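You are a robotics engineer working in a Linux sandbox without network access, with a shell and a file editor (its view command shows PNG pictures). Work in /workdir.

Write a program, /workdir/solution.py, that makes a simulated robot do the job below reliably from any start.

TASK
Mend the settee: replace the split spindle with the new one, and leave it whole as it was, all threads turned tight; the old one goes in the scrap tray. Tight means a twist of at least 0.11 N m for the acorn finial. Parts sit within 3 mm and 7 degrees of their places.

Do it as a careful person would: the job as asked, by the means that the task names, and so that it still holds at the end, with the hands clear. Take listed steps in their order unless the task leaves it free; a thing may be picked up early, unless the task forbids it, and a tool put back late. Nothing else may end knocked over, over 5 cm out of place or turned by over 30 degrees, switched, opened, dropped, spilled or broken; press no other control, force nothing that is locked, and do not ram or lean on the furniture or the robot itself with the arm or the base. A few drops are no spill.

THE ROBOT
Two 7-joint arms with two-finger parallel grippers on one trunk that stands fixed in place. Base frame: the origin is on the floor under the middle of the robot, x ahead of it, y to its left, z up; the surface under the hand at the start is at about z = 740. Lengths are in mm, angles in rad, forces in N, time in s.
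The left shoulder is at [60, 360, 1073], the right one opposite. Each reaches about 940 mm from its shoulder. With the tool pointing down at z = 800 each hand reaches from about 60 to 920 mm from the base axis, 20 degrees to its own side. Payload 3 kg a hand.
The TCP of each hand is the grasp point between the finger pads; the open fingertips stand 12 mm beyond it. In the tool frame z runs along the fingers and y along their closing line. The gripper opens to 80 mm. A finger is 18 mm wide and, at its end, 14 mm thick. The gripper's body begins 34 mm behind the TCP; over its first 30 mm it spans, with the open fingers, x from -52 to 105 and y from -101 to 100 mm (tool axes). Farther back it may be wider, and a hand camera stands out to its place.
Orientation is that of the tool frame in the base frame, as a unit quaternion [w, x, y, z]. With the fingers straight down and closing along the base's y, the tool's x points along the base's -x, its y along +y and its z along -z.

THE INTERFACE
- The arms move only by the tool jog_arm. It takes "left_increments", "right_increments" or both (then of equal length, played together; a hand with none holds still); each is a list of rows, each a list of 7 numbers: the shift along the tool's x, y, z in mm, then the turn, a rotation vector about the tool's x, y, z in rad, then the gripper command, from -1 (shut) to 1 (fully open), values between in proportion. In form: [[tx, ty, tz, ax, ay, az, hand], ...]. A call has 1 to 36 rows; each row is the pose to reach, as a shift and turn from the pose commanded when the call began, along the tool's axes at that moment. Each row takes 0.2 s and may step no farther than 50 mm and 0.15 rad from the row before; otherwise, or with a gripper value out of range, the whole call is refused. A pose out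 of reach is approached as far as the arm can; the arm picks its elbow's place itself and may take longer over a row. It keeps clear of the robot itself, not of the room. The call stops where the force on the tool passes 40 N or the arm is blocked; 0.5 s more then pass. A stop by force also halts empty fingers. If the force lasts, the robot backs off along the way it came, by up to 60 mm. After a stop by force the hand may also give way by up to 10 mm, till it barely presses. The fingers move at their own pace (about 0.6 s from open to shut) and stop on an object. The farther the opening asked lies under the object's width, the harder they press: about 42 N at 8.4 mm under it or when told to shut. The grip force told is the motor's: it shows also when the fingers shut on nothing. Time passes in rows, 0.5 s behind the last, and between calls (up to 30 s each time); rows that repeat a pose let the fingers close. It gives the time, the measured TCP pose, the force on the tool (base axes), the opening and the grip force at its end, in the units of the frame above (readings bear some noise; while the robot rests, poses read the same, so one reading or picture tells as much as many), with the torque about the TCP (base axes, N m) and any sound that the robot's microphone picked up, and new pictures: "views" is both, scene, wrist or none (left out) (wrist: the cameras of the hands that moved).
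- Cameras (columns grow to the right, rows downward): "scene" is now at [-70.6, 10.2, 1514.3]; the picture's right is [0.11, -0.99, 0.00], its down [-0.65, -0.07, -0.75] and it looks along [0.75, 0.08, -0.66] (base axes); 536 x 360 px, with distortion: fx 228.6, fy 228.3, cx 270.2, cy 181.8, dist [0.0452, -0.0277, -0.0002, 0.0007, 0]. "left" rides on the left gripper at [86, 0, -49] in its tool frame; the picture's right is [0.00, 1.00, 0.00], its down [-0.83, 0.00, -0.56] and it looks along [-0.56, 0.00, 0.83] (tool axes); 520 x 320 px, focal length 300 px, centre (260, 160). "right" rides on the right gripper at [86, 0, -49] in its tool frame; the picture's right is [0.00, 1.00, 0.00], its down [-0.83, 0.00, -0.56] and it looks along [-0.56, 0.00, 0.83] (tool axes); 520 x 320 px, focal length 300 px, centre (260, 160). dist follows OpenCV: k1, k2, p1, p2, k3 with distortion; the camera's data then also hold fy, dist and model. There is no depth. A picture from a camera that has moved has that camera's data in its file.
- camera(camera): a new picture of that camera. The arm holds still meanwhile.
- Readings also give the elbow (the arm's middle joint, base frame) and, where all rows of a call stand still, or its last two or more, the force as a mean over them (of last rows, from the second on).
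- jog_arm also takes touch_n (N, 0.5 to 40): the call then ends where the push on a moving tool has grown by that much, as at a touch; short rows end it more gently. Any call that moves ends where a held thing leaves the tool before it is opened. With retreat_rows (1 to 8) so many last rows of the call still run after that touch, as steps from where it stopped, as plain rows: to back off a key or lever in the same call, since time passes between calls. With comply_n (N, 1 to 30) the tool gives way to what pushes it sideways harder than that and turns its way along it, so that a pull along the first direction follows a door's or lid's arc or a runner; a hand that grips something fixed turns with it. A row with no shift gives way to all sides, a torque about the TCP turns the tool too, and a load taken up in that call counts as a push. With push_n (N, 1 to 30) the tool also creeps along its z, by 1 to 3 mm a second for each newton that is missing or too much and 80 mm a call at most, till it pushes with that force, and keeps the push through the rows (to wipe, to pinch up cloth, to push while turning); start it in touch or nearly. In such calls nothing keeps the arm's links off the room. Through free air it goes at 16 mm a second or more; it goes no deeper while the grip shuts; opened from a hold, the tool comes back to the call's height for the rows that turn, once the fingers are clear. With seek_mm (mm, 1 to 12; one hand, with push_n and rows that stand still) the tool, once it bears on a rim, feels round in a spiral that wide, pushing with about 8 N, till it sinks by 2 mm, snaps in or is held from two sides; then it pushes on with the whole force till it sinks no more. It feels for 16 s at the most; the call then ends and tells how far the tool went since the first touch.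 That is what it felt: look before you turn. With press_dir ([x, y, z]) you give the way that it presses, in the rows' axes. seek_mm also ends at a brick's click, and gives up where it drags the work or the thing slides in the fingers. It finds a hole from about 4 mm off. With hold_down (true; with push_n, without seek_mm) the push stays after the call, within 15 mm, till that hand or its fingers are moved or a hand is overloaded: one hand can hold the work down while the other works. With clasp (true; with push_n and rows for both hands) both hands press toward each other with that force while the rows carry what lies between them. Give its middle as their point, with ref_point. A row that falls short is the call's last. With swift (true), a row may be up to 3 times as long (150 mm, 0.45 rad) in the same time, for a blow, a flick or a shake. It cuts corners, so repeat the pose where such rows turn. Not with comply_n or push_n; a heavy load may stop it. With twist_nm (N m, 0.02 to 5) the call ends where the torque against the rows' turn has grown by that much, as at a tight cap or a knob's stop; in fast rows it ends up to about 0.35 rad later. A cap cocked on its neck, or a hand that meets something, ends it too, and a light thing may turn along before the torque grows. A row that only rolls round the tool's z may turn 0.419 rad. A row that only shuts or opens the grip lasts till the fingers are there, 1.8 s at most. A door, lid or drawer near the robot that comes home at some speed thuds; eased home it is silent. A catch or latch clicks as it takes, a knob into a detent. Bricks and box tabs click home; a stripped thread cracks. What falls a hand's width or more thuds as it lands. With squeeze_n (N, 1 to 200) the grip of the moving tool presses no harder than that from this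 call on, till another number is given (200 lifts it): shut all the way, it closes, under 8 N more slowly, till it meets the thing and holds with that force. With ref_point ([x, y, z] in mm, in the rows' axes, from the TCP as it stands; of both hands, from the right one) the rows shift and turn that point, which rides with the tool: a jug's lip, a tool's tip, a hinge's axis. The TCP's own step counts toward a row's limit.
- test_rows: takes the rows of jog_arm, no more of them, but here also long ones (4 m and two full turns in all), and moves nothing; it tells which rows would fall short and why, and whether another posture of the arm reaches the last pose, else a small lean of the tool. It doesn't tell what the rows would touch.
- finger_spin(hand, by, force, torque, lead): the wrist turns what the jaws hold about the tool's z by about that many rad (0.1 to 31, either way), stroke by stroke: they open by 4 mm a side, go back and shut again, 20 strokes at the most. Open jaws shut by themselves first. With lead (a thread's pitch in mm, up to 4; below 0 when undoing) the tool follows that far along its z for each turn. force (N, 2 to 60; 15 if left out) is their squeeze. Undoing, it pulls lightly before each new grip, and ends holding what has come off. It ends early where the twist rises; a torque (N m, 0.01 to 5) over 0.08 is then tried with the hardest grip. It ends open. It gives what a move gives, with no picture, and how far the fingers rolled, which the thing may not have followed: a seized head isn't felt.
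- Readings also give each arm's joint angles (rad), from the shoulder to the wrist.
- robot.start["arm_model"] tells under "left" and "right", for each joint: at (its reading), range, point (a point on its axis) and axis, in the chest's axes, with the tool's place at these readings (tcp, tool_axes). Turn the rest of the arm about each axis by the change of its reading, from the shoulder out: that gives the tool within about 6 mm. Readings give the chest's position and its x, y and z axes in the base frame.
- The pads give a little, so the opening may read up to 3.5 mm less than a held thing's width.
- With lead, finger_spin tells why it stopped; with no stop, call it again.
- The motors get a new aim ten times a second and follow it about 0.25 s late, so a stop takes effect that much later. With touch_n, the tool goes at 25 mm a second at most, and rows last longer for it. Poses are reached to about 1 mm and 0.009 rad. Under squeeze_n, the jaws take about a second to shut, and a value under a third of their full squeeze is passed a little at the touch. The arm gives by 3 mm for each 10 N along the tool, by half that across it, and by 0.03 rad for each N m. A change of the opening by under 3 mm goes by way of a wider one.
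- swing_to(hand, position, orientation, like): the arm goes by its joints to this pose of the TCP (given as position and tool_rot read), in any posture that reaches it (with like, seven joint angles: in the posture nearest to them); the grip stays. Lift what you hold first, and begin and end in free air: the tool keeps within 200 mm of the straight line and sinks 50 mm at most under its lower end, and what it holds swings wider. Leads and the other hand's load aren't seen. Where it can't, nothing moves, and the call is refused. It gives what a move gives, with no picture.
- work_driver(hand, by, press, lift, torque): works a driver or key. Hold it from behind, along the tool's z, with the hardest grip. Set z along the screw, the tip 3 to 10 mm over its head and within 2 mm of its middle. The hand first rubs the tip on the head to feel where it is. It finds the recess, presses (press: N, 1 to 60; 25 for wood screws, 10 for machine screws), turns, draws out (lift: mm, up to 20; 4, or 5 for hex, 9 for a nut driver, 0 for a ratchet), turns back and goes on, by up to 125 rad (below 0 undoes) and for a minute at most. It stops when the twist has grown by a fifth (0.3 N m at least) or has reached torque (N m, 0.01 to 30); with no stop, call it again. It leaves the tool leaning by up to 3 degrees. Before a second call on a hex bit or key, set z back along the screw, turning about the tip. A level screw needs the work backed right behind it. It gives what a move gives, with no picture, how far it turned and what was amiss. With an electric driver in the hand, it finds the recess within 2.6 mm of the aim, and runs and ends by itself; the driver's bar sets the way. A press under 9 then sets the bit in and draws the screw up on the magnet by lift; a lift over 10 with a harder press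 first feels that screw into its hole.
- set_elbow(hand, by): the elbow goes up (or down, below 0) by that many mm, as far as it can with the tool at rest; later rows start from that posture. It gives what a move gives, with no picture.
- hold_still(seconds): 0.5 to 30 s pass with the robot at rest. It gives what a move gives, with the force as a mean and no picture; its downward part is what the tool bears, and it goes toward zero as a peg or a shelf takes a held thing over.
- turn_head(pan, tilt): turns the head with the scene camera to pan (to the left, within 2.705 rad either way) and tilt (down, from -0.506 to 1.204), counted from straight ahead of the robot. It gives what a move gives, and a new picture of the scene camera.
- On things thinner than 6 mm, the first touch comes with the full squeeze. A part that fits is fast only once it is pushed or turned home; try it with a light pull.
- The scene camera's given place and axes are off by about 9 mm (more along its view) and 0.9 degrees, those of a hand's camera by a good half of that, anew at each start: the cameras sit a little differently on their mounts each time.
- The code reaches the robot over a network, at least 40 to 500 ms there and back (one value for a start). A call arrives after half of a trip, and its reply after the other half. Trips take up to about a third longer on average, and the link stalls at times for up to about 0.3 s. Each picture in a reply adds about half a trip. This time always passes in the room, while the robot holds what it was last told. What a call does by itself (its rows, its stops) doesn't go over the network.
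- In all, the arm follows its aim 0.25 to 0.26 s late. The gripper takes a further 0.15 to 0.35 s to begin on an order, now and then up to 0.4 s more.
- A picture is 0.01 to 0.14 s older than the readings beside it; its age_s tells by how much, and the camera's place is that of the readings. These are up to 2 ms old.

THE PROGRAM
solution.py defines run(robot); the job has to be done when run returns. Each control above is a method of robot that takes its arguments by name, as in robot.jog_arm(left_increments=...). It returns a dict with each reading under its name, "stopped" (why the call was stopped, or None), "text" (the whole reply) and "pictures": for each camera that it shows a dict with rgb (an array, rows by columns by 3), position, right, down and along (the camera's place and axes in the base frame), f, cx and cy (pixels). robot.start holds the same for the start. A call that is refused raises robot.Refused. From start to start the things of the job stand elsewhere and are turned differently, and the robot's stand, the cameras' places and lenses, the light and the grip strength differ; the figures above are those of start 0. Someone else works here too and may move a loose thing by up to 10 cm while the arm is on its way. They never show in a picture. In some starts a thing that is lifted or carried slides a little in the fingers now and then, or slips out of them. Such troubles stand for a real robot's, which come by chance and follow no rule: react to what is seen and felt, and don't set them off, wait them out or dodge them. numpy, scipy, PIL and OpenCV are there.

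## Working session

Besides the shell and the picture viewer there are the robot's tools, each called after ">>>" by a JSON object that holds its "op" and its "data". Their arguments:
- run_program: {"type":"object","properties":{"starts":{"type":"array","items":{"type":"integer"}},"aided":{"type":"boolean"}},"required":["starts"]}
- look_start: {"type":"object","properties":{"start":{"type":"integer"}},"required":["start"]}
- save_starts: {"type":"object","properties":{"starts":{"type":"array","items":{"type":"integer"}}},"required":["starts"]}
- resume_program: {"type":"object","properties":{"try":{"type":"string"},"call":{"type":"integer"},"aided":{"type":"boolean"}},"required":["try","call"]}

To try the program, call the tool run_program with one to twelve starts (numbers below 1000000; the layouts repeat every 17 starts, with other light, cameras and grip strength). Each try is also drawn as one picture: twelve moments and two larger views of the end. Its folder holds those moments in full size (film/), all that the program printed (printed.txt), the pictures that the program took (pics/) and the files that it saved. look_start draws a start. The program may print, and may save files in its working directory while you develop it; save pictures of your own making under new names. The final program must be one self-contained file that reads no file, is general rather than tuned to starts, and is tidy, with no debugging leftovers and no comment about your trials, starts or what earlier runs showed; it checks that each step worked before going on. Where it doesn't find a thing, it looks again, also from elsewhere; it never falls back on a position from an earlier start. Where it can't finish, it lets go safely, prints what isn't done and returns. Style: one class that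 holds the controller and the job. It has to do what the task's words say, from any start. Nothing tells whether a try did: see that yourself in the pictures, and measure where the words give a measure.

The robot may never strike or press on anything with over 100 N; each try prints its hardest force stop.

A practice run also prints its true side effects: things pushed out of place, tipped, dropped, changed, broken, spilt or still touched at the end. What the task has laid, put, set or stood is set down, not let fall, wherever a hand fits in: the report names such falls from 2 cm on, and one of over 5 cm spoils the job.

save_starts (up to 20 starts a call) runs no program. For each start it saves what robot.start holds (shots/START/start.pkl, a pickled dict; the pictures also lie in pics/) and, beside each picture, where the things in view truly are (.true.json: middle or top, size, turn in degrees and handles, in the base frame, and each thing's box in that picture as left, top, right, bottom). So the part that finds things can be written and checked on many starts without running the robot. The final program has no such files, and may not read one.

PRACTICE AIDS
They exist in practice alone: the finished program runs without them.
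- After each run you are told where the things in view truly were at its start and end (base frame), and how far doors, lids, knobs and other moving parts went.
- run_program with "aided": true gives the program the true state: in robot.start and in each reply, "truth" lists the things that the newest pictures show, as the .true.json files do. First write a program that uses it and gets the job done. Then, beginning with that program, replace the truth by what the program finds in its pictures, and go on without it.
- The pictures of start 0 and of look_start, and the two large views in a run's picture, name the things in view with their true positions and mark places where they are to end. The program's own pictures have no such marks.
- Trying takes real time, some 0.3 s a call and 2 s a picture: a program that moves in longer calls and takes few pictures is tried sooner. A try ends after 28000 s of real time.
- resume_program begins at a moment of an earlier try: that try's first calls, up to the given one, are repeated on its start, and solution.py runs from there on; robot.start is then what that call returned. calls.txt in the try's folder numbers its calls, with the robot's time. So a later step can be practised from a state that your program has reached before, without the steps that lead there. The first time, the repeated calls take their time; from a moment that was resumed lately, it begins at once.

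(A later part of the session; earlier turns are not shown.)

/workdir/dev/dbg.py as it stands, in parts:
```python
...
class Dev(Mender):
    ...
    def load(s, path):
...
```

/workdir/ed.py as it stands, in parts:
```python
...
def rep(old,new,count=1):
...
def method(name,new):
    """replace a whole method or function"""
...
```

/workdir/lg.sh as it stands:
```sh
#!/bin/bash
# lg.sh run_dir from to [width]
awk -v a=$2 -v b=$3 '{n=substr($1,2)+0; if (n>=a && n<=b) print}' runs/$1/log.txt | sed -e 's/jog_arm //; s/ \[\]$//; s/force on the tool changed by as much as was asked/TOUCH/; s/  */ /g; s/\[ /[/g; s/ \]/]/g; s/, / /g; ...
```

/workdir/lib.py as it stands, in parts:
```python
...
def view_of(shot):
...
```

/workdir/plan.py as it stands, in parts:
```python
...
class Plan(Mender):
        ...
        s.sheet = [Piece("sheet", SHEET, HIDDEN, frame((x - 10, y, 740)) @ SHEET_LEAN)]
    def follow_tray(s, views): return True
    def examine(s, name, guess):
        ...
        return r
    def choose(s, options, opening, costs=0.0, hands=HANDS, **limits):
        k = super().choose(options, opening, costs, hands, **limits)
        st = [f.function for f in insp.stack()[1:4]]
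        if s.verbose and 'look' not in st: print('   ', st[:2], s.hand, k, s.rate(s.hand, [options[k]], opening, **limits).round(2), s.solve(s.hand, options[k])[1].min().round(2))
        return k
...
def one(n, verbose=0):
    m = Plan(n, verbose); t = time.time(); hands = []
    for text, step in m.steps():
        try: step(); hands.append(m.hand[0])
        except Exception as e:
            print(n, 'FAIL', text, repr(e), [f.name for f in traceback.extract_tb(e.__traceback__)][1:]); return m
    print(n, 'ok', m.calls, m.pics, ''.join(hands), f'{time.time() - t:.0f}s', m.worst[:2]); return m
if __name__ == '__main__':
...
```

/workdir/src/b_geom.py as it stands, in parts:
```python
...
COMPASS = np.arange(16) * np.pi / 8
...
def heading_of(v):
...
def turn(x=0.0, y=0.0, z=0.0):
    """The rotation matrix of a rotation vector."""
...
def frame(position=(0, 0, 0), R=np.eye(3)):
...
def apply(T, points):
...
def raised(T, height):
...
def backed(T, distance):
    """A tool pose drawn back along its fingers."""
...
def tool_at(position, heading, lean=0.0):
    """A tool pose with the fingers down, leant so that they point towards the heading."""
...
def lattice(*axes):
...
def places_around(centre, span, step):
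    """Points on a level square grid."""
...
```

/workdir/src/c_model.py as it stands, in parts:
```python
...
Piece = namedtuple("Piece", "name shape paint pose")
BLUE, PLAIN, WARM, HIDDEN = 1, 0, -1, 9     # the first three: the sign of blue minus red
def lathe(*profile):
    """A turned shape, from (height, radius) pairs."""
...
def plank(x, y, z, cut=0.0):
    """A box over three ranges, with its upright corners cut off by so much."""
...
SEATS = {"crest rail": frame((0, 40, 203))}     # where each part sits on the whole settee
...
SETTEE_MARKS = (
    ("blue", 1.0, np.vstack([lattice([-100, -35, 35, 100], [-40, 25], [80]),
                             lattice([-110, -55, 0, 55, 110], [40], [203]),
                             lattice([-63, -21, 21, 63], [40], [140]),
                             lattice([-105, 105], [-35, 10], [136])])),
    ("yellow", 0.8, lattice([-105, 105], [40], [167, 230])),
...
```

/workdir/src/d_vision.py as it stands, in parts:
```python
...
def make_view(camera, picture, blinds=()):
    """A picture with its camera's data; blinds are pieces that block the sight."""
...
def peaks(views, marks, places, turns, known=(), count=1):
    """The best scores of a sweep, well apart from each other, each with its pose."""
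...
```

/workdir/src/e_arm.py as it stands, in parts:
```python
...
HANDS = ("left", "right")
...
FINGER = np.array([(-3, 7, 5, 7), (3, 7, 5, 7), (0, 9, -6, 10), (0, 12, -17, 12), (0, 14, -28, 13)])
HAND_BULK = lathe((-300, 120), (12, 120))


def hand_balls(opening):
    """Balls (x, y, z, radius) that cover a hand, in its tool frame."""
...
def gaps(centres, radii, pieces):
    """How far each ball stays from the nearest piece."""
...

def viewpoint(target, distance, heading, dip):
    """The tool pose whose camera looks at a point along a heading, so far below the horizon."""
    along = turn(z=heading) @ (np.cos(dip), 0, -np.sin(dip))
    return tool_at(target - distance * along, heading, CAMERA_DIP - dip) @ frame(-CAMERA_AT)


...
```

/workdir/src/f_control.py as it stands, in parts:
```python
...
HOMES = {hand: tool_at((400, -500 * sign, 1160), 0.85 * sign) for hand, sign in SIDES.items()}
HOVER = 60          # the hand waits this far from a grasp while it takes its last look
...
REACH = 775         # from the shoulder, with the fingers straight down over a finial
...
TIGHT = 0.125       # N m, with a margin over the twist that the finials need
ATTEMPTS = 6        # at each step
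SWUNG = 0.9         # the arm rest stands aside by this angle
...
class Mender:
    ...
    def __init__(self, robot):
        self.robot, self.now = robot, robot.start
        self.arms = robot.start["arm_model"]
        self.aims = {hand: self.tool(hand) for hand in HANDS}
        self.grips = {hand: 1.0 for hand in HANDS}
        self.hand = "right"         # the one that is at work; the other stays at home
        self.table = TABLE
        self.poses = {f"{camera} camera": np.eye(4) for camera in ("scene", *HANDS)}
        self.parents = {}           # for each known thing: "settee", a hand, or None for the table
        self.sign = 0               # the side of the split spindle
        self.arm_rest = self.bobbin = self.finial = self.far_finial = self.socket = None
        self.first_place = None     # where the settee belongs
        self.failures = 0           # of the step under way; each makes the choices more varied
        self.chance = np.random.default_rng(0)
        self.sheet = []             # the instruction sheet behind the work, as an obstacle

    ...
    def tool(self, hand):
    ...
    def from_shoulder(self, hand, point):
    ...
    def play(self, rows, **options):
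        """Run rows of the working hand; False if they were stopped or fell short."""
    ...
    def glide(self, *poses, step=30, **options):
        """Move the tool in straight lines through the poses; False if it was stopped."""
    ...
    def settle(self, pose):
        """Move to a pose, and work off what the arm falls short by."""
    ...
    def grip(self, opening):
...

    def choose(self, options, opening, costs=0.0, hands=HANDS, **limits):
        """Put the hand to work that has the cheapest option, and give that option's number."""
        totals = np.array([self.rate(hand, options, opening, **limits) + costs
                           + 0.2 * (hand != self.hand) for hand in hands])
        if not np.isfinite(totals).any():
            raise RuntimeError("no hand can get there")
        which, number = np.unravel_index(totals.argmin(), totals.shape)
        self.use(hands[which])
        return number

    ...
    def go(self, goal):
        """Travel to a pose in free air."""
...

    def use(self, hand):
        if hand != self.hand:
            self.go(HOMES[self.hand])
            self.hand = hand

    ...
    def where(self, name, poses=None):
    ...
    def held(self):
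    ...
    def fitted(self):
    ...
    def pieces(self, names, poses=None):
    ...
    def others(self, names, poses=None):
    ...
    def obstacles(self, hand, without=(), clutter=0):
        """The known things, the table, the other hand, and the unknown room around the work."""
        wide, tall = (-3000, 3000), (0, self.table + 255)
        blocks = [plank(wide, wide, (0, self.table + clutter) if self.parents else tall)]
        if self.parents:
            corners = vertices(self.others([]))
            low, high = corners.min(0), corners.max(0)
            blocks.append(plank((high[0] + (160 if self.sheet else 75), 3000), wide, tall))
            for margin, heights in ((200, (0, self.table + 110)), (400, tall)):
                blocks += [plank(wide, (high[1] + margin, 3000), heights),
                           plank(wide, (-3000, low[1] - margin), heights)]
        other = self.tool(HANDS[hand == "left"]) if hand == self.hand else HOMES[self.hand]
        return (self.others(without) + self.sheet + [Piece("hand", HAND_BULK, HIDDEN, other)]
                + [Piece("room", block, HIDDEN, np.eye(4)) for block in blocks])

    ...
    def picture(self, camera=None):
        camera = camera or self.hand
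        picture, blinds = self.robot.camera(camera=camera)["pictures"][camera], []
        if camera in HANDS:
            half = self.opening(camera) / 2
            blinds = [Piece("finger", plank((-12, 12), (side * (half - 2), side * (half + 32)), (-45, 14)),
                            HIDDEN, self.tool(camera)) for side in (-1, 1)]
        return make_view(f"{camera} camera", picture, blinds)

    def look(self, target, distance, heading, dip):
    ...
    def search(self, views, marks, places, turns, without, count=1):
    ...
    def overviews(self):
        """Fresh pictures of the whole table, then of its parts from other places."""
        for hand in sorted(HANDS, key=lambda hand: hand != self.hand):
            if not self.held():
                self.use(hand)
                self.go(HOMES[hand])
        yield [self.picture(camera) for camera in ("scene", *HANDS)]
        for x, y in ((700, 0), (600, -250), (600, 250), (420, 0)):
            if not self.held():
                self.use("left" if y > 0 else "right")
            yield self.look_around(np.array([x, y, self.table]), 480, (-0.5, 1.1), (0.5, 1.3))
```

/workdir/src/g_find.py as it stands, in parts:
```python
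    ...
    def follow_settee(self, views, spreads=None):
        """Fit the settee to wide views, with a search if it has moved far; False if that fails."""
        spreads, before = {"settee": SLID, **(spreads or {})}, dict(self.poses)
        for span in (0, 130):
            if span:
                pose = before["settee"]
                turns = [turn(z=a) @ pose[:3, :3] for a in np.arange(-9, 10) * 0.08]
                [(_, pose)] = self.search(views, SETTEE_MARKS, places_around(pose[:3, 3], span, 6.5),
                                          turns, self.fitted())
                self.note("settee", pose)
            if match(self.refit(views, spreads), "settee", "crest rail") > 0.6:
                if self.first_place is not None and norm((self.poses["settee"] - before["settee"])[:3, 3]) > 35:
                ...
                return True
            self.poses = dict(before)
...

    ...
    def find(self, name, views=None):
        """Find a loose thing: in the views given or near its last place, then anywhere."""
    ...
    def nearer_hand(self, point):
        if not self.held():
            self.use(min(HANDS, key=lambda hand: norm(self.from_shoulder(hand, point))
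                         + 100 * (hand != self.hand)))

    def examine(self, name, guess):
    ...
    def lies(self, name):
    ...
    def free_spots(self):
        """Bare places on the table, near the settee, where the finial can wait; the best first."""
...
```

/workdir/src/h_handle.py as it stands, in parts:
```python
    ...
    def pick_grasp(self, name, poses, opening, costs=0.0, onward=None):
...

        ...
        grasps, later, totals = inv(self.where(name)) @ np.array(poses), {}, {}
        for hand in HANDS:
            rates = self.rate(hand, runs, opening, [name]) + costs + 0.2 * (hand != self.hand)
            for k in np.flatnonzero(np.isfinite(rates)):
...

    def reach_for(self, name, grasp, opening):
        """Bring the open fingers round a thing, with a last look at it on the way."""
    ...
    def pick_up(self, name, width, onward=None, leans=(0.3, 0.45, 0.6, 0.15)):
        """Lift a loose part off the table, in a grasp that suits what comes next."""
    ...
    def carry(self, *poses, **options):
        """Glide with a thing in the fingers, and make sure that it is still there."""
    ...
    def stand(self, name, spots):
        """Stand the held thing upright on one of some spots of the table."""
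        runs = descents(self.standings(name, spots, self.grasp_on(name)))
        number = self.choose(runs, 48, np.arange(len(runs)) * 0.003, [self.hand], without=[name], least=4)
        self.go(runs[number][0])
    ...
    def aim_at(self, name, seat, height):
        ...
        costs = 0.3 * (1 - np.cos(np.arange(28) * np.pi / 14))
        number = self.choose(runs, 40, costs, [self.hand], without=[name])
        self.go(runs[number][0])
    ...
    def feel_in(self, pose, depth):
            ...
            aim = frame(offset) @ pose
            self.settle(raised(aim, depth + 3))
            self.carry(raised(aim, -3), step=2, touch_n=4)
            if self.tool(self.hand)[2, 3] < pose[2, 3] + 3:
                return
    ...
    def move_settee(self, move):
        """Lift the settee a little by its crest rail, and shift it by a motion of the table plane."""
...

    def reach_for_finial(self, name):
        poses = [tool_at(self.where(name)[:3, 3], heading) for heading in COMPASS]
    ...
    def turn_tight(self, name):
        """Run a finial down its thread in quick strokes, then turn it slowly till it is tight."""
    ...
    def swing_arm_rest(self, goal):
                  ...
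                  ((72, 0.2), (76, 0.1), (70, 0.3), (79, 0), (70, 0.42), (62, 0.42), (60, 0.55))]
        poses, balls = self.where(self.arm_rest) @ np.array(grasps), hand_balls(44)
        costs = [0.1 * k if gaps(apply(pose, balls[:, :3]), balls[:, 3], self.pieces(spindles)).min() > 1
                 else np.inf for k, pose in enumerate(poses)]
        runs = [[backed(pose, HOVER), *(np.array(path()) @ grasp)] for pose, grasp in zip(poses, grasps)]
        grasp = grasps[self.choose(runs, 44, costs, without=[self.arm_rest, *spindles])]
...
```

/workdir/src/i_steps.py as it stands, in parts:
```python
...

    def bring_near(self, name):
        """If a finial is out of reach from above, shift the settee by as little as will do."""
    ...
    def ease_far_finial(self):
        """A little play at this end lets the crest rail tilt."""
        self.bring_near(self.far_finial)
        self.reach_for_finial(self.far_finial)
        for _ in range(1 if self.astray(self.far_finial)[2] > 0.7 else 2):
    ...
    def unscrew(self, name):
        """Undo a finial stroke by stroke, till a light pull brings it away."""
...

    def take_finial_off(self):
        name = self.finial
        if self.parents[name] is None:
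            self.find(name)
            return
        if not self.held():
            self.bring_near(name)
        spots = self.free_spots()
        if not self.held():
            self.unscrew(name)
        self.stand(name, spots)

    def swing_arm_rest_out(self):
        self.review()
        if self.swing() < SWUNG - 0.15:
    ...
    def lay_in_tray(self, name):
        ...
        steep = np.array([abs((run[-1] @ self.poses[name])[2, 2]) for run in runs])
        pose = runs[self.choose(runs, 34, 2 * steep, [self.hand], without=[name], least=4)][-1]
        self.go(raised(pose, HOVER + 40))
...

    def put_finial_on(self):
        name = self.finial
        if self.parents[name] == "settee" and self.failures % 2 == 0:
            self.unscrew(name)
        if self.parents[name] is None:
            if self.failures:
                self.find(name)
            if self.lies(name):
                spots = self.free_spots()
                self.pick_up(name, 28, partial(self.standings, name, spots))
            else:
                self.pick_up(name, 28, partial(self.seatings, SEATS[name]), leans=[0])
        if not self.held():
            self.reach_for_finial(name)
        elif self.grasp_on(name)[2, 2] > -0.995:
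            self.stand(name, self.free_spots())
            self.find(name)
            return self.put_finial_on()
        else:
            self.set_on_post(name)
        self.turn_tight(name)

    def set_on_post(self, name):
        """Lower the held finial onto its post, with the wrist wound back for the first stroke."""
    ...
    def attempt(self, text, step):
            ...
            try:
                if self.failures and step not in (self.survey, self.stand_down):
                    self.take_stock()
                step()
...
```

```bash
cd /workdir; ./lg.sh 024_start23 196 266 170 | grep -v "w-0.9. $\|w-*[0-9.]* $"; echo; for s in 17 19 20 24 25 27 29 30 32; do echo "-- $s"; awk '/put the split spindle in the scrap tray state/{f=1} /fit the new spindle state/{f=0} f' runs/024_start$s/log.txt | grep "as much as\|TRUE\|TROUBLE:" | sed -e 's/jog_arm //; s/force on the tool changed by as much as was asked/TOUCH/; s/  */ /g; s/\[ /[/g; s/, / /g' | cut -c1-110 | tail -n 12; done
```

```text
#198 t403 r16.3 TRUE in hand spindle [1.8 -0.3 5.4] tilt 1 est [1.6 0.2 6.5] tilt 0.5
#198 t403 r16.3 refit 1v 0.2s settee 0.84 | settee [664. -85.6 739.] r[-0. -0. -114.9] m0.96/358
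#200 t407 r16.4 TRUE in hand spindle [2.2 0.1 4.1] tilt 22 est [1.6 0.2 6.5] tilt 22.8
#200 t407 r16.4 refit 2v 0.5s settee 0.91 | settee [664.2 -85.6 739.] r[-0. -0. -115.] m0.90/781 | crest rail d[0.3 0. 0.] m0.96/128 | right bobbin d[0. 0. 0.5] m0.91/84 
#205 t415 r16.5 TRUE in hand spindle [2. -0. 5.3] tilt 1 est [1.6 0. 6.5] tilt 0.1
#205 t415 r16.5 refit 1v 0.3s settee 0.98 | new spindle [1.9 0.4 6.8] r[0. -172.6 -0.7] m0.86/32 | settee [664. -85.2 739.] r[-0. -0. -115.] m0.98/383
#209 t420 r16.6 TRUE in hand spindle [1.7 -0.2 5.1] tilt 1 est [1.9 0. 6.8] tilt 0.3
#209 t420 r16.6 refit 1v 0.2s settee 0.98 | new spindle [1.9 0.2 6.8] r[0. -172.8 -0.7] m0.84/26 | settee [663.9 -85.2 739.] r[-0. -0. -114.9] m0.98/271
#212 t425 r16.7 left [584.6 -164.7 859.6] F [-0.6 0.7 -0.9] T [-0.01 0.04 0.03] op 17.8 w-0.94 row 7 (left TOUCH
#217 t432 r16.9 left [586.1 -164.9 861.2] F [-0.2 -0.4 0.4] T [-0.02 0.02 0.0] op 17.8 w-0.94 row 5 (left TOUCH
#221 t438 r17.1 left [584.1 -163.3 860.9] F [1.1 -1.1 0.4] T [-0.02 -0.03 -0.01] op 17.8 w-0.95 row 6 (left TOUCH
#227 t446 r17.4 left [583.8 -166.6 861.8] F [1.1 -0.2 0.2] T [0.01 0.0 0.0] op 17.8 w-0.95 row 6 (left TOUCH
#233 t454 r17.6 left [584.7 -163.2 860.9] F [-0.9 -1.2 0.2] T [-0.02 0.01 0.0] op 17.8 w-0.94 row 6 (left TOUCH
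#238 t461 r17.9 left [581.6 -163.9 861.3] F [1.6 -0.6 -0.1] T [0.0 -0.05 0.0] op 17.8 w-0.95 row 6 (left TOUCH
#244 t469 r18.1 left [585.3 -166.6 862.9] F [0.3 -0.1 0.4] T [0.02 0.03 0.01] op 17.8 w-0.95 row 4 (left TOUCH
#245 t470 r18.2 TROUBLE: RuntimeError('it did not go into its hole') ['fit_new_spindle' 'feel_in']
#245 t470 r18.2 ===== TROUBLE state saved
#248 t475 r18.3 TRUE in hand spindle [2.5 -0.1 4.9] tilt 1 est [1.9 0.2 6.8] tilt 0.3
#248 t475 r18.3 refit 1v 0.3s settee 0.98 | settee [663.7 -85. 739.] r[-0. -0. -115.3] m0.98/351
#250 t479 r18.4 TRUE in hand spindle [2.1 0.3 4.3] tilt 8 est [1.9 0.2 6.8] tilt 8.7
#250 t479 r18.4 refit 2v 0.4s settee 0.92 | settee [663.9 -85. 739.] r[-0. -0. -115.3] m0.91/663 | crest rail d[0.3 0. -0.1] m0.96/121 | right bobbin d[0. 0. 0.6] m0.86/7
#256 t487 r18.6 TRUE in hand spindle [1.9 0.1 5.] tilt 1 est [1.9 0. 6.8] tilt 0.1
#256 t487 r18.6 refit 1v 0.3s settee 0.98 | new spindle [1.6 0.4 6.5] r[0. -173.1 -0.7] m0.86/30 | settee [663.8 -84.6 739.] r[-0. -0. -115.3] m0.98/386
#258 t490 r18.6 TRUE in hand spindle [2.1 0.2 4.4] tilt 1 est [1.6 0. 6.5] tilt 0.2
#258 t490 r18.6 refit 1v 0.2s settee 0.97 | new spindle [1.6 -0.1 6.6] r[0. -173.4 -0.7] m0.83/24 | settee [663.6 -85.1 739.] r[-0. -0. -115.3] m0.97/268
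#260 t495 r18.8 left [583.7 -163.6 852.1] F [-0.1 0.7 0.3] T [0.01 0.01 -0.02] op 17.8 w-0.94 row 9 (left TOUCH
#264 t500 r19.0 refit 1v 0.2s settee 0.99 | settee [663.4 -84.6 739.] r[-0. -0. -115.4] m0.98/366
#266 t503 r19.1 refit 2v 0.6s settee 0.94 | settee [663.7 -84.8 739.] r[-0. -0. -115.4] m0.93/920 | crest rail d[0.3 0. -0.1] r[0. 0.1 0.] m0.98/271 | right bobbin d[0. 0
#266 t503 r19.1 ===== fit the new spindle state saved

-- 17
#170 t349 r14.3 TRUE in hand spindle [1.4 -0.4 7.4] tilt 0 est [2.1 0. 6.9] tilt 0.4
#175 t354 r14.4 TRUE in hand spindle [1.9 0.2 7.4] tilt 0 est [1.3 0. 8.3] tilt 0.1
-- 19
#157 t287 r13.9 TRUE in hand spindle [1.6 -0.5 4.6] tilt 0 est [1.9 0. 6.6] tilt 0.4
#159 t288 r13.9 TRUE in hand spindle [1.6 0.3 5.3] tilt 0 est [1.5 0. 5.7] tilt 0.2
#162 t292 r14.0 right [567.2 57.0 861.1] F [0.8 -0.9 0.5] T [-0.02 -0.06 0.05] op 17.9 w2.26 row 6 (right TOUC
#168 t297 r14.2 right [568.9 57.3 860.6] F [-0.3 -0.5 0.0] T [0.01 -0.01 0.04] op 17.9 w2.26 row 5 (right TOUC
#174 t303 r14.3 right [565.3 59.6 863.0] F [-0.7 0.7 0.0] T [-0.01 0.03 0.0] op 17.9 w2.27 row 5 (right TOUCH 
#180 t308 r14.4 right [566.0 55.3 862.0] F [1.3 0.5 -0.3] T [-0.02 -0.01 -0.01] op 17.9 w2.26 row 5 (right TOU
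#185 t313 r14.6 right [568.6 58.7 861.9] F [0.3 0.2 0.4] T [0.0 0.02 0.0] op 17.9 w2.26 row 6 (right TOUCH []
#191 t318 r14.7 right [564.3 58.0 862.8] F [-0.1 -0.8 -0.6] T [0.04 0.02 0.01] op 17.9 w2.27 row 4 (right TOUC
#195 t323 r15.0 right [568.0 54.5 852.2] F [-0.1 0.3 0.2] T [-0.01 0.0 0.0] op 17.9 w2.26 row 9 (right TOUCH [
-- 20
#148 t319 r13.7 TRUE in hand spindle [1.2 0.2 4.8] tilt 0 est [1.7 0. 5.6] tilt 0.0
#153 t324 r13.8 TRUE in hand spindle [1.1 -0.5 4.8] tilt 1 est [2.2 0. 5.5] tilt 0.5
#158 t332 r14.0 left [369.9 -80.4 852.4] F [0.0 -0.5 0.4] T [0.0 -0.01 -0.04] op 18.1 w-2.44 row 9 (left TOUCH
-- 24
#157 t291 r14.1 TRUE in hand spindle [4.1 0.1 4.2] tilt 2 est [2.8 0. 6.3] tilt 0.3
#162 t296 r14.2 TRUE in hand spindle [4.2 -0.4 4.5] tilt 2 est [5.1 0. 5.9] tilt 0.1
#167 t302 r14.4 left [564.4 -95.2 852.3] F [-0.5 -0.2 0.4] T [0.01 0.01 0.03] op 18.0 w-1.85 row 9 (left TOUCH
-- 25
#156 t345 r15.1 TRUE in hand spindle [2.1 -0.3 4.8] tilt 1 est [1.3 0. 7.2] tilt 0.2
#159 t349 r15.1 TRUE in hand spindle [2. -0.2 4.9] tilt 0 est [2.9 0. 6.9] tilt 0.1
#162 t355 r15.3 left [613.2 -148.1 852.6] F [0.2 0.5 0.6] T [-0.02 0.02 0.0] op 18.1 w-1.98 row 9 (left TOUCH 
-- 27
#267 t417 r16.8 TROUBLE: RuntimeError('it did not go into its hole') ['fit_new_spindle' 'feel_in']
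#270 t422 r16.9 TRUE in hand spindle [0.2 0.4 4.2] tilt 10 est [-0.1 0.7 7.3] tilt 9.2
#272 t426 r17.0 TRUE in hand spindle [0.8 0.1 5.3] tilt 12 est [-0.1 0.7 7.3] tilt 13.3
#278 t434 r17.2 TRUE in hand spindle [0.1 0.5 4.8] tilt 1 est [-0.1 0. 7.3] tilt 0.1
#283 t438 r17.3 TRUE in hand spindle [0.1 -0.2 4.7] tilt 2 est [-0.5 0. 7.3] tilt 0.2
#288 t444 r17.5 right [618.0 -176.1 860.3] F [-0.2 0.3 -0.7] T [-0.02 -0.04 -0.03] op 18.1 w2.12 row 6 (right 
#294 t449 r17.7 right [620.3 -175.8 860.7] F [-0.9 0.0 0.0] T [-0.01 0.01 -0.01] op 18.1 w2.12 row 5 (right TO
#297 t452 r17.8 right [617.0 -173.6 862.6] F [-1.3 0.5 0.6] T [0.0 -0.03 0.02] op 18.1 w2.12 row 4 (right TOUC
#303 t457 r18.0 right [616.6 -177.8 861.4] F [1.2 0.5 0.2] T [0.05 -0.02 -0.07] op 18.1 w2.12 row 5 (right TOU
#309 t463 r18.2 right [618.6 -173.3 862.3] F [-0.3 -0.2 0.2] T [0.0 -0.02 0.0] op 18.1 w2.12 row 5 (right TOUC
#315 t468 r18.3 right [614.7 -176.3 862.4] F [-0.1 0.8 0.8] T [-0.02 0.02 0.03] op 18.1 w2.12 row 4 (right TOU
#321 t475 r18.5 right [617.6 -177.9 851.5] F [1.3 0.1 -0.2] T [0.08 -0.01 -0.01] op 18.1 w2.13 row 9 (right TO
-- 29
#170 t320 r15.7 TRUE in hand spindle [-1.1 0.2 7.4] tilt 0 est [0.6 0. 5.9] tilt 0.1
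#172 t322 r15.7 TRUE in hand spindle [-0.8 -0.7 6.7] tilt 1 est [0.1 0. 8.8] tilt 0.2
-- 30
#157 t346 r14.7 TRUE in hand spindle [0.5 0.3 5. ] tilt 0 est [1.5 0. 6.4] tilt 0.2
#159 t348 r14.8 TRUE in hand spindle [-0.5 0.2 5.4] tilt 0 est [-0.2 0. 6.8] tilt 0.1
#161 t352 r14.9 left [517.8 -155.9 860.8] F [-0.1 -0.6 0.0] T [0.0 0.02 -0.01] op 18.1 w-2.06 row 6 (left TOUC
#167 t359 r15.1 left [519.7 -155.9 861.4] F [-0.1 0.0 0.2] T [-0.03 0.02 -0.03] op 18.1 w-2.04 row 4 (left TOU
#171 t364 r15.2 left [516.7 -154.0 861.8] F [-0.4 -0.5 1.0] T [0.02 -0.02 0.02] op 18.1 w-2.06 row 5 (left TOU
#177 t371 r15.5 left [516.3 -157.6 862.5] F [0.0 0.3 0.6] T [0.02 0.01 0.01] op 18.1 w-2.07 row 4 (left TOUCH 
#183 t379 r15.8 left [517.7 -154.0 852.1] F [0.6 -0.6 -0.4] T [-0.03 0.0 -0.01] op 18.1 w-2.06 row 9 (left TOU
-- 32
#154 t294 r13.4 TRUE in hand spindle [2.4 0.5 4.4] tilt 1 est [1.3 0. 6.1] tilt 0.0
#156 t295 r13.5 TRUE in hand spindle [1.6 -0.3 5. ] tilt 1 est [2.2 0. 6.3] tilt 0.2
#161 t302 r13.7 left [678.9 -98.6 852.1] F [0.5 -0.2 0.0] T [0.01 0.03 -0.02] op 18.0 w-1.48 row 9 (left TOUCH
```

```bash
cd /workdir; ./lg.sh 024_start18 0 14 260; echo; ./lg.sh 024_start27 76 135 190 | grep -v "op 2[67]\.. w-*2\.[2-6]"; echo;  grep -n "TROUBLE:" runs/024_start32/log.txt | head -1; ./lg.sh 024_start32 196 236 190
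```

```text
#5 t6 r0.1 search 3v blue 0.8s [(0.96 [692.0 120.0 740.0])]
#11 t17 r0.3 refit 3v 1.4s settee 0.21 | settee [702.4 132.3 738.8] r[0. 0. 121.] m0.10/514 | left camera [6.1 -3.7 -13.9] r[0.1 0.7 0.2] m0.00/0
#11 t17 r0.3 search 3v blue 0.7s [(0.93 [712.0 133.0 740.0])]
#11 t17 r0.4 refit 3v 1.6s settee 0.43 | settee [713.6 127.1 739.8] r[0. 0. 122.2] m0.15/509 | left camera [0.6 0.7 -14.9] r[-0.2 -0.3 -0.] m0.00/0
#11 t17 r0.4 TROUBLE: RuntimeError('what was seen is not the settee') ['survey' 'find_settee']
#11 t17 r0.4 ===== TROUBLE state saved
#13 t24 r0.4 left [622.1 280.2 1137.4] F [0.0 0.9 0.2] T [0.01 0.0 -0.03] op 48.3 w0.39 

#80 t138 r4.4 right [697.7 -185.7 971.9] F [0.2 1.1 -0.3] T [0.01 -0.03 0.0] op 47.6 w-0.12 
#102 t206 r11.3 route 2 legs 0.2s
#103 t209 r11.3 swing_to right [510.8 -450.6 1148.7] F [-1.7 -0.2 0.5] T [0.05 -0.14 -0.03] op 0.1 w-1.15 stopped (right held thing left the tool
#103 t209 r11.3 swing posture off [-0.4 -0.6 0. 2.4 -0. 1.3 -1.2] [-0.3 -0.3 0.1 2.2 0. 1.2 -1.9]
#103 t209 r11.3 TROUBLE: RuntimeError('stopped (right hand): the held thing left the tool; the commanded pose is now the measured one') ['take_finial_off' 'stand' 'go']
#103 t209 r11.3 ===== TROUBLE state saved
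#105 t213 r11.4 right [513.1 -450.2 1208.3] F [0.1 0.3 -0.1] T [-0.01 0.02 0.01] op 36.2 w-1.15 
#107 t218 r11.5 refit 1v 0.2s settee 0.90 | settee [672.8 -76.7 738.3] r[-0. -0. -97.2] m0.88/342
#109 t220 r11.5 refit 2v 0.6s settee 0.86 | settee [672.4 -76.7 738.3] r[-0. -0. -97.3] m0.83/724 | crest rail d[0. 0. 0.] r[-0. -0.1 -0.] m0.93/242 | right bobbin d[-0. 0. 0.3] r[0. 0. -0.]
#113 t225 r11.6 search 2v yellow 0.1s [(0.63 [626.0 -346.0 758.0]) (0.0 [260.0 -520.0 758.0])]
#113 t225 r11.6 search 2v yellow 1.3s [(0.66 [626.0 -340.0 752.0]) (0.0 [260.0 -520.0 752.0])]
#117 t232 r11.8 search 2v yellow 0.0s [(0.7 [620.0 -349.0 758.0])]
#117 t232 r11.8 search 2v yellow 0.1s [(0.68 [623.0 -337.0 752.0])]
#117 t232 r11.8 refit 2v 0.2s settee 0.76 | right finial [621.6 -347.5 757.6] m0.89/108
#117 t232 r11.8 refit 2v 0.2s settee 0.76 | right finial [621.3 -339.4 754.2] r[-70.6 68.4 70.6] m0.24/122
#117 t232 r11.8 ===== take the near finial off state saved
#119 t234 r11.8 refit 1v 0.2s settee 0.88 | settee [672.4 -76.7 738.3] r[-0. -0. -97.3] m0.85/335
#121 t238 r11.9 refit 2v 0.5s settee 0.89 | settee [672.3 -76.6 738.3] r[-0. -0. -97.3] m0.87/609 | crest rail d[0. 0. -0.1] r[-0. -0.1 -0.] m0.93/243 | right bobbin d[-0. 0. 0.3] r[0. 0. -0
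#124 t244 r12.0 refit 1v 0.2s settee 0.79 | settee [672.4 -76.5 738.3] r[-0. -0. -97.2] m0.79/402
#128 t249 r12.0 right [623.4 -177.6 882.1] F [-0.2 0.1 0.3] T [0.0 0.02 0.04] op 43.8 w1.29 
#133 t254 r12.2 right [623.1 -176.7 881.2] F [-0.6 0.2 0.0] T [0.01 0.0 0.05] op 25.4 w1.29 
#134 t261 r12.8 right [640.3 -233.3 885.2] F [0.4 0.3 -0.7] T [0.01 0.0 0.0] op 25.4 w0.32 
#135 t263 r13.0 right [644.3 -239.0 886.0] F [0.1 0.5 -0.6] T [-0.02 0.02 -0.04] op 25.4 w0.21 

135:#210 t378 r15.8 TROUBLE: RuntimeError('the right finial is not where it was') ['put_finial_on', 'pick_up', 'reach_for']
#196 t355 r15.3 right [760.0 -78.0 1013.5] F [0.7 0.1 0.4] T [0.0 0.03 0.02] op 0.0 w-0.28 
#197 t356 r15.4 right [760.9 -78.2 1012.6] F [-0.9 0.0 -0.3] T [-0.01 0.0 -0.02] op 0.0 w-0.28 
#198 t356 r15.4 right [760.9 -77.5 1013.9] F [-0.3 -0.4 -1.0] T [0.0 -0.02 -0.02] op 0.0 w-0.28 
#199 t358 r15.4 right [760.5 -80.7 978.0] F [0.5 -0.7 0.1] T [0.01 0.0 0.01] op 0.0 w-0.28 
#200 t361 r15.5 right [760.7 -80.1 966.7] F [-0.3 0.8 0.6] T [0.03 0.01 -0.02] op 0.0 w-0.28 row 7 (right TOUCH
#201 t362 r15.6 right [760.4 -79.2 1023.3] F [0.0 -0.4 -1.6] T [-0.01 -0.02 0.01] op 0.0 w-0.28 
#204 t366 r15.6 refit 1v 0.2s settee 0.91 | settee [729.4 1.7 738.3] r[-0. -0. -96.5] m0.87/360
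#206 t370 r15.7 refit 2v 0.6s settee 0.93 | settee [729.4 1.7 738.3] r[-0. -0. -96.5] m0.91/667 | crest rail d[0. 0. -0.] r[0. -0. 0.] m0.96/294 | right bobbin d[0. 0. 0.4] m0.84/95 | right 
#206 t370 r15.7 ===== press the crest rail down state saved
#207 t372 r15.7 route 2 legs 0.2s
#210 t378 r15.8 refit 1v 0.2s settee 0.00 | right finial [750.6 -267.6 758.3] m0.00/92
#210 t378 r15.8 TROUBLE: RuntimeError('the right finial is not where it was') ['put_finial_on' 'pick_up' 'reach_for']
#210 t378 r15.8 ===== TROUBLE state saved
#212 t382 r15.8 right [750.4 -267.2 878.9] F [0.0 -0.4 -0.5] T [0.03 -0.04 0.01] op 48.4 w1.69 
#212 t382 r15.8 route 2 legs 0.0s
#215 t386 r15.9 refit 1v 0.2s settee 0.92 | settee [729.4 1.5 738.3] r[-0. -0. -96.5] m0.87/354
#217 t390 r16.0 refit 2v 0.7s settee 0.93 | settee [729.4 1.5 738.3] r[-0. -0. -96.5] m0.91/664 | crest rail d[0. 0. -0.2] m0.98/296 | right bobbin d[0. 0. 0.1] m0.84/97 | right arm rest d[0
#221 t397 r16.0 search 2v yellow 0.1s [(0.67 [734.0 -208.0 758.0]) (0.0 [260.0 -520.0 758.0])]
#221 t397 r16.1 search 2v yellow 1.2s [(0.66 [746.0 -208.0 752.0]) (0.0 [260.0 -520.0 752.0])]
#221 t397 r16.1 route 2 legs 0.0s
#226 t405 r16.2 search 2v yellow 0.0s [(0.66 [740.0 -208.0 758.0])]
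#226 t405 r16.2 search 2v yellow 0.1s [(0.66 [728.0 -208.0 752.0])]
#226 t405 r16.2 refit 2v 0.2s settee 0.97 | right finial [736.3 -209.7 757.8] m0.92/111
#226 t405 r16.2 refit 2v 0.2s settee 0.97 | right finial [729.9 -210.3 753.3] r[126.3 2.2 -126.3] m0.36/114
#229 t410 r16.2 refit 1v 0.1s settee 0.38 | right finial [735.7 -210.2 757.8] m0.93/94
#233 t415 r16.3 right [735.7 -210.1 757.9] F [0.6 -0.4 0.2] T [0.0 -0.01 0.0] op 46.3 w-0.94 
#234 t416 r16.3 right [735.7 -210.1 757.9] F [0.0 -0.8 -0.3] T [0.03 -0.01 0.01] op 26.7 w-0.94 
#235 t418 r16.3 right [735.3 -211.1 836.7] F [0.6 -0.2 0.1] T [-0.04 0.01 0.01] op 26.7 w-0.93 
#235 t418 r16.3 route 2 legs 0.1s
```

```bash
cd /workdir; python3 - <<'E'
from lib import *
S=pickle.load(open('runs/024_start18/shots.pkl','rb'))
V=[view_of(s) for s in S[:6]]
ims=[cv2.resize(v.rgb.astype(np.uint8),(520,320)) for v in V]
cv2.imwrite('v/a.png',np.vstack([np.hstack(ims[:3]),np.hstack(ims[3:6])])[...,::-1])
for views,pl in ((V[:3],lattice(np.arange(260,940,16),np.arange(-520,520,16),[740])),(V[3:],places_around(np.array([692,120,740.]),130,6.5))):
  for q in range(4):
    sc,p=peaks(views,SETTEE_MARKS,pl,[turn(z=a) for a in (np.arange(6)+6*q)*np.pi/12])[0]
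    print(q,round(sc,2),p[:3,3],np.degrees(heading_of(p[:3,0])).round())
E
```

```text
0 0.65 [628.  72. 740.] 75.0
1 0.94 [692. 120. 740.] 120.0
2 0.67 [596.  24. 740.] -165.0
3 0.95 [644.  88. 740.] -60.0
0 0.92 [562. 107. 740.] 30.0
1 0.89 [718. 133. 740.] 120.0
2 0.62 [614.   3. 740.] -150.0
3 1.26 [640.   87.5 740. ] -60.0
```

View /workdir/v/a.png

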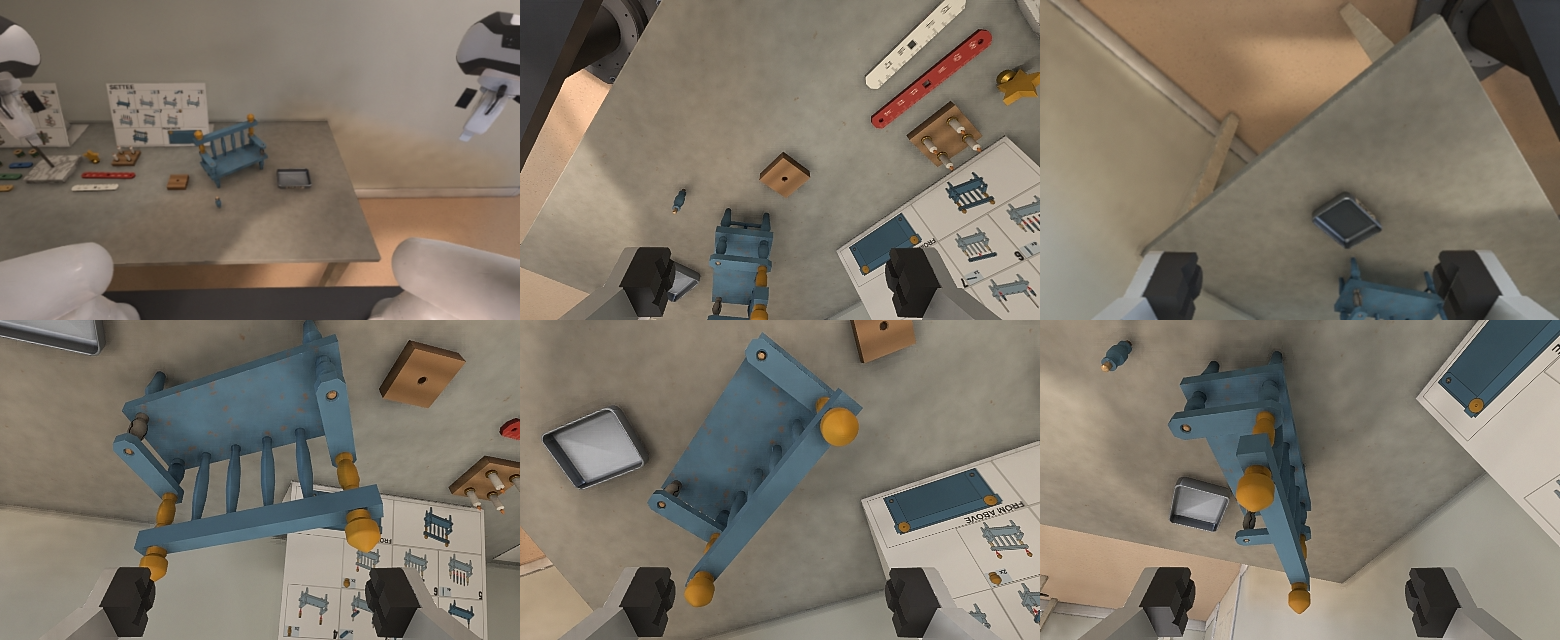

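```bash
cd /workdir; python3 - <<'E'
from ed import *
rep("""                pose = before["settee"]
                turns = [turn(z=a) @ pose[:3, :3] for a in np.arange(-9, 10) * 0.08]
                [(_, pose)] = self.search(views, SETTEE_MARKS, places_around(pose[:3, 3], span, 6.5),
                                          turns, self.fitted())
""","""                places = places_around(before["settee"][:3, 3], span, 6.5)
                [(_, pose)] = self.search(views, SETTEE_MARKS, places,
                                          [turn(z=a) for a in np.arange(72) * np.pi / 36], self.fitted())
""")
rep("""HAND_BULK = lathe((-300, 120), (12, 120))
""","""HAND_BULK = (plank((-12, 12), (-55, 55), (-34, 12)), plank((-52, 112), (-30, 30), (-110, -34)),
             plank((-30, 30), (-103, 103), (-165, -34)), lathe((-330, 65), (-100, 65)))
HAND_SWEEP = lathe((-300, 120), (12, 120))      # the room that a hand needs to roll in
""")
rep('''def viewpoint(target''','''def hand_gaps(poses, opening, pieces):
    """How far a hand stays from some pieces, in each of some tool poses."""
    balls = hand_balls(opening)
    return np.array([gaps(apply(pose, balls[:, :3]), balls[:, 3], pieces).min() for pose in poses])


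def hand_pieces(pose):
    return [Piece("hand", shape, HIDDEN, pose) for shape in HAND_BULK]


def viewpoint(target''')
rep("""        return (self.others(without) + self.sheet + [Piece("hand", HAND_BULK, HIDDEN, other)]
""","""        return (self.others(without) + self.sheet + hand_pieces(other)
""")
rep("""        poses, balls = self.where(self.arm_rest) @ np.array(grasps), hand_balls(44)
        costs = [0.1 * k if gaps(apply(pose, balls[:, :3]), balls[:, 3], self.pieces(spindles)).min() > 1
                 else np.inf for k, pose in enumerate(poses)]
""","""        poses = self.where(self.arm_rest) @ np.array(grasps)
        costs = np.where(hand_gaps(poses, 44, self.pieces(spindles)) > 1, 0.1 * np.arange(7), np.inf)
""")
rep("""        self.hand = "right"         # the one that is at work; the other stays at home
""","""        self.hand = "right"         # the one that is at work
        self.holder = None          # the other one, while it holds the settee down
""")
rep('''    def choose(self, options, opening, costs=0.0, hands=HANDS, **limits):
        """Put the hand to work that has the cheapest option, and give that option's number."""
''','''    def choose(self, options, opening, costs=0.0, hands=None, **limits):
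        """Put the hand to work that has the cheapest option, and give that option's number."""
        hands = hands or self.free_hands()
''')
rep('''    def use(self, hand):
        if hand != self.hand:
''','''    def free_hands(self):
        return [self.hand] if self.holder or self.held() else HANDS

    def use(self, hand):
        """Change over to a hand, if the other one is free to go home."""
        if hand != self.hand and hand in self.free_hands():
''')
rep("""            if not self.held():
                self.use(hand)
                self.go(HOMES[hand])
""","""            self.use(hand)
            self.go(HOMES[self.hand])
""")
rep("""            if not self.held():
                self.use("left" if y > 0 else "right")
""","""            self.use("left" if y > 0 else "right")
""")
rep("""        if not self.held():
            self.use(min(HANDS, key=lambda hand: norm(self.from_shoulder(hand, point))
                         + 100 * (hand != self.hand)))
""","""        self.use(min(HANDS, key=lambda hand: norm(self.from_shoulder(hand, point))
                     + 100 * (hand != self.hand)))
""")
rep("""        for hand in HANDS:
            rates =""","""        for hand in self.free_hands():
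            rates =""")
rep("np.arange(len(runs)) * 0.003, [self.hand], without","np.arange(len(runs)) * 0.003, without")
rep("self.choose(runs, 40, costs, [self.hand], without","self.choose(runs, 40, costs, without")
rep("2 * steep, [self.hand], without","2 * steep, without")
rep("""        return make_view(f"{camera} camera", picture, blinds)
""","""        if self.holder:
            blinds += hand_pieces(self.tool(self.holder))
        return make_view(f"{camera} camera", picture, blinds)
""")
rep('''    def reach_for_finial(self, name):''','''    def hands_for(self, finial):
        """The hand on a finial's side of the table, and the other one."""
        across = self.where("settee")[1, :3] @ SEATS[finial][:3, 3] * (1, 0, 0)
        return HANDS if across > 0 else HANDS[::-1]

    def hold_settee(self, finial):
        """Press on the arm rest across from a finial, and put the other hand to work."""
        worker, holder = self.hands_for(finial)
        name = "left arm rest" if finial == "right finial" else "right arm rest"
        ways = lattice(COMPASS, [0.3, 0.55, 0.8])
        poses = [self.where(name) @ tool_at((0, -72, 27), *way) for way in ways]
        top = tool_at(apply(self.where("settee"), SEATS[finial][:3, 3]), 0)
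        apart = hand_gaps(poses, 0, [Piece("hand", HAND_SWEEP, HIDDEN, top)])
        costs = np.where(apart > 30, 0.6 * ways[:, 1] - np.minimum(apart, 85) / 30, np.inf)
        runs = [[backed(pose, distance) for distance in (HOVER, 30, 0)] for pose in poses]
        pose = poses[self.choose(runs, 0, costs, [holder], without=[name])]
        self.reach_for(name, inv(self.where(name)) @ pose, 0)
        self.play([[0, 0, 0, 0, 0, 0, -1]] * 3, push_n=HOLD, hold_down=True,
                  press_dir=(-self.aims[holder][2, :3]).tolist())
        if self.now[f"{holder}_wrist_force"][2] < HOLD / 2:
            raise RuntimeError("the settee is not felt under the hand")
        self.hand, self.holder = worker, holder

    def release_settee(self):
        if self.holder:
            worker, self.hand, self.holder = self.hand, self.holder, None
            above = raised(self.tool(self.hand), 12)
            self.aims[self.hand] = self.tool(self.hand)
            self.glide(above, backed(above, HOVER))
            self.grip(48)
            self.go(HOMES[self.hand])
            self.hand = worker

    def reach_for_finial(self, name):''')
rep("""        across = self.where("settee")[1, :3] @ SEATS[finial][:3, 3] * (1, 0, 0)
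""","""        across = self.where("settee")[1, 0] * SEATS[finial][0, 3]
""")
rep("""ATTEMPTS = 6 ""","""HOLD = 10           # N, pressing the settee down against that twist
ATTEMPTS = 6 """)
method("bring_near",'''
    def bring_near(self):
        """If a finial is out of reach from above, shift the settee by as little as will do."""
        def farthest(place):
            return max(norm(self.from_shoulder(self.hands_for(name)[0], apply(place, SEATS[name][:3, 3]))[:2])
                       for name in (self.finial, self.far_finial))

        place = self.where("settee")
        if farthest(place) <= REACH:
            return
        corners = lattice([-125, -60, 0, 60, 125], [-56, 0, 56], [10, 70])
        moves = [frame(place[:3, 3] + (x, y, 0), turn(z=a) @ place[:3, :3]) @ inv(place)
                 for x, y, a in lattice(range(-140, 1, 4), range(-40, 41, 8), np.arange(-3, 4) * 0.05)]
        moves.sort(key=lambda move: norm(apply(move @ place, corners) - apply(place, corners)))
        around = self.others(self.fitted())
        for move in moves:
            if (farthest(move @ place) < REACH - 15
                    and gaps(apply(move @ place, corners), 0, around).min() > 15):
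                self.move_settee(move)
                break
        if farthest(self.where("settee")) > REACH:
            raise RuntimeError("a finial is still out of reach")
''')
rep("""        self.bring_near(self.far_finial)
""","""        self.bring_near()
        self.hold_settee(self.far_finial)
""",2)
method("take_finial_off",'''
    def take_finial_off(self):
        name = self.finial
        if self.parents[name] is None:
            self.find(name)
        elif self.held():
            self.stand(name, self.free_spots())
        else:
            self.bring_near()
            spots = self.free_spots()
            self.hold_settee(name)
            self.unscrew(name)
            self.stand(name, spots)
''')
method("put_finial_on",'''
    def put_finial_on(self):
        name = self.finial
        if self.parents[name] is None and self.failures:
            self.find(name)
            if self.lies(name) or self.failures % 2 == 0:
                spots = self.free_spots()
                self.pick_up(name, 28, partial(self.standings, name, spots))
        if self.held():
            self.stand(name, self.free_spots())
            self.find(name)
        self.hold_settee(name)
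        if self.parents[name] is None:
            self.pick_up(name, 28, partial(self.seatings, SEATS[name]), leans=[0])
        elif self.failures % 2:
            self.reach_for_finial(name)
        else:
            self.unscrew(name)
        if self.held():
            self.set_on_post(name)
        self.turn_tight(name)
''')
rep("""                if self.failures and step not in (self.survey, self.stand_down):
""","""                self.release_settee()
                if self.failures and step not in (self.survey, self.stand_down):
""")
rep("""            self.settle(raised(aim, depth + 3))
            self.carry(raised(aim, -3), step=2, touch_n=4)
""","""            self.settle(raised(aim, depth + 3))
            self.carry(raised(aim, -6), step=2, touch_n=13)
""")
E
sed -i 's/def choose(s, options, opening, costs=0.0, hands=HANDS/def choose(s, options, opening, costs=0.0, hands=None/; s/s.now\[f.{h}_ft_torque.\] = \[0, 0, 0.14\]/&; s.now[f"{h}_wrist_force"] = [0, 0, 10]/; s/try: step(); hands/try: m.release_settee(); step(); hands/' plan.py
cat >> plan.py <<'E'
E
python3 - <<'E'
s=open('/workdir/plan.py').read()
s=s.replace("    def follow_tray(s","""    def hold_settee(s, f):
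        super().hold_settee(f); T = inv(s.where('settee')) @ s.tool(s.holder); top = tool_at(apply(s.where("settee"), SEATS[f][:3, 3]), 0)
        s.worst.append((f[0], int(np.degrees(heading_of(T[:3, 2]))), round(float(np.arccos(-T[2, 2])), 2), int(hand_gaps([s.tool(s.holder)], 0, [Piece("hand", HAND_SWEEP, HIDDEN, top)])[0])))
    def follow_tray(s""").replace("m.worst[:2]","m.worst[:3]")
open('/workdir/plan.py','w').write(s)
E
time (seq 0 16 | xargs -P 2 -n 1 python3 plan.py)
```

```text
1 ok 188 41 llrrrrrlrlll 9s [('l', 157, 0.8, 98), ('r', 67, 0.3, 33), ('r', 67, 0.3, 33)]
2 FAIL take the near finial off RuntimeError('there is no free way for the arm') ['release_settee', 'go', 'route']
3 FAIL ease the far finial RuntimeError('no hand can get there') ['ease_far_finial', 'hold_settee', 'hold_settee', 'choose', 'choose']
0 ok 209 47 llrrrlrrrlll 12s [('l', 157, 0.8, 98), ('r', 22, 0.8, 98), ('r', 22, 0.8, 98)]
4 ok 190 41 llrrrlrrrlll 8s [('l', 157, 0.8, 98), ('r', 22, 0.55, 82), ('r', 22, 0.55, 82)]
5 ok 190 41 llrrrlrrrlll 8s [('l', 157, 0.8, 98), ('r', 22, 0.8, 98), ('r', 22, 0.8, 98)]
7 ok 189 41 llrrrlllrlll 8s [('l', 157, 0.8, 98), ('r', 22, 0.8, 98), ('r', 22, 0.8, 98)]
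6 FAIL screw the near finial on RuntimeError('there is no free way for the arm') ['put_finial_on', 'pick_up', 'reach_for', 'go', 'route']
8 ok 190 41 llrrrlrrrlll 10s [('l', 157, 0.8, 98), ('r', 22, 0.8, 98), ('r', 22, 0.8, 98)]
9 ok 189 41 llrrrlrrrlll 8s [('l', 157, 0.8, 98), ('r', 22, 0.8, 98), ('r', 22, 0.8, 98)]
11 ok 188 41 llrrrlllrlll 8s [('l', 157, 0.8, 98), ('r', 22, 0.8, 98), ('r', 22, 0.8, 98)]
10 ok 206 47 llrrrrrrrlrr 9s [('l', 157, 0.8, 98), ('r', 22, 0.8, 98), ('r', 22, 0.8, 98)]
13 FAIL take the near finial off RuntimeError('no hand can get there') ['take_finial_off', 'stand', 'choose', 'choose']
12 ok 209 47 llrrrlllrlll 9s [('l', 135, 0.3, 66), ('r', 22, 0.8, 98), ('r', 22, 0.8, 98)]
14 FAIL screw the near finial on RuntimeError('there is no free way for the arm') ['put_finial_on', 'pick_up', 'reach_for', 'go', 'route']
15 ok 183 41 llrrrrrrrlll 9s [('l', 135, 0.3, 66), ('r', 22, 0.8, 98), ('r', 22, 0.8, 98)]
16 FAIL tighten the far finial RuntimeError('there is no free way for the arm') ['release_settee', 'go', 'route']
real	1m12.518s
user	2m19.551s
sys	0m1.647s
```

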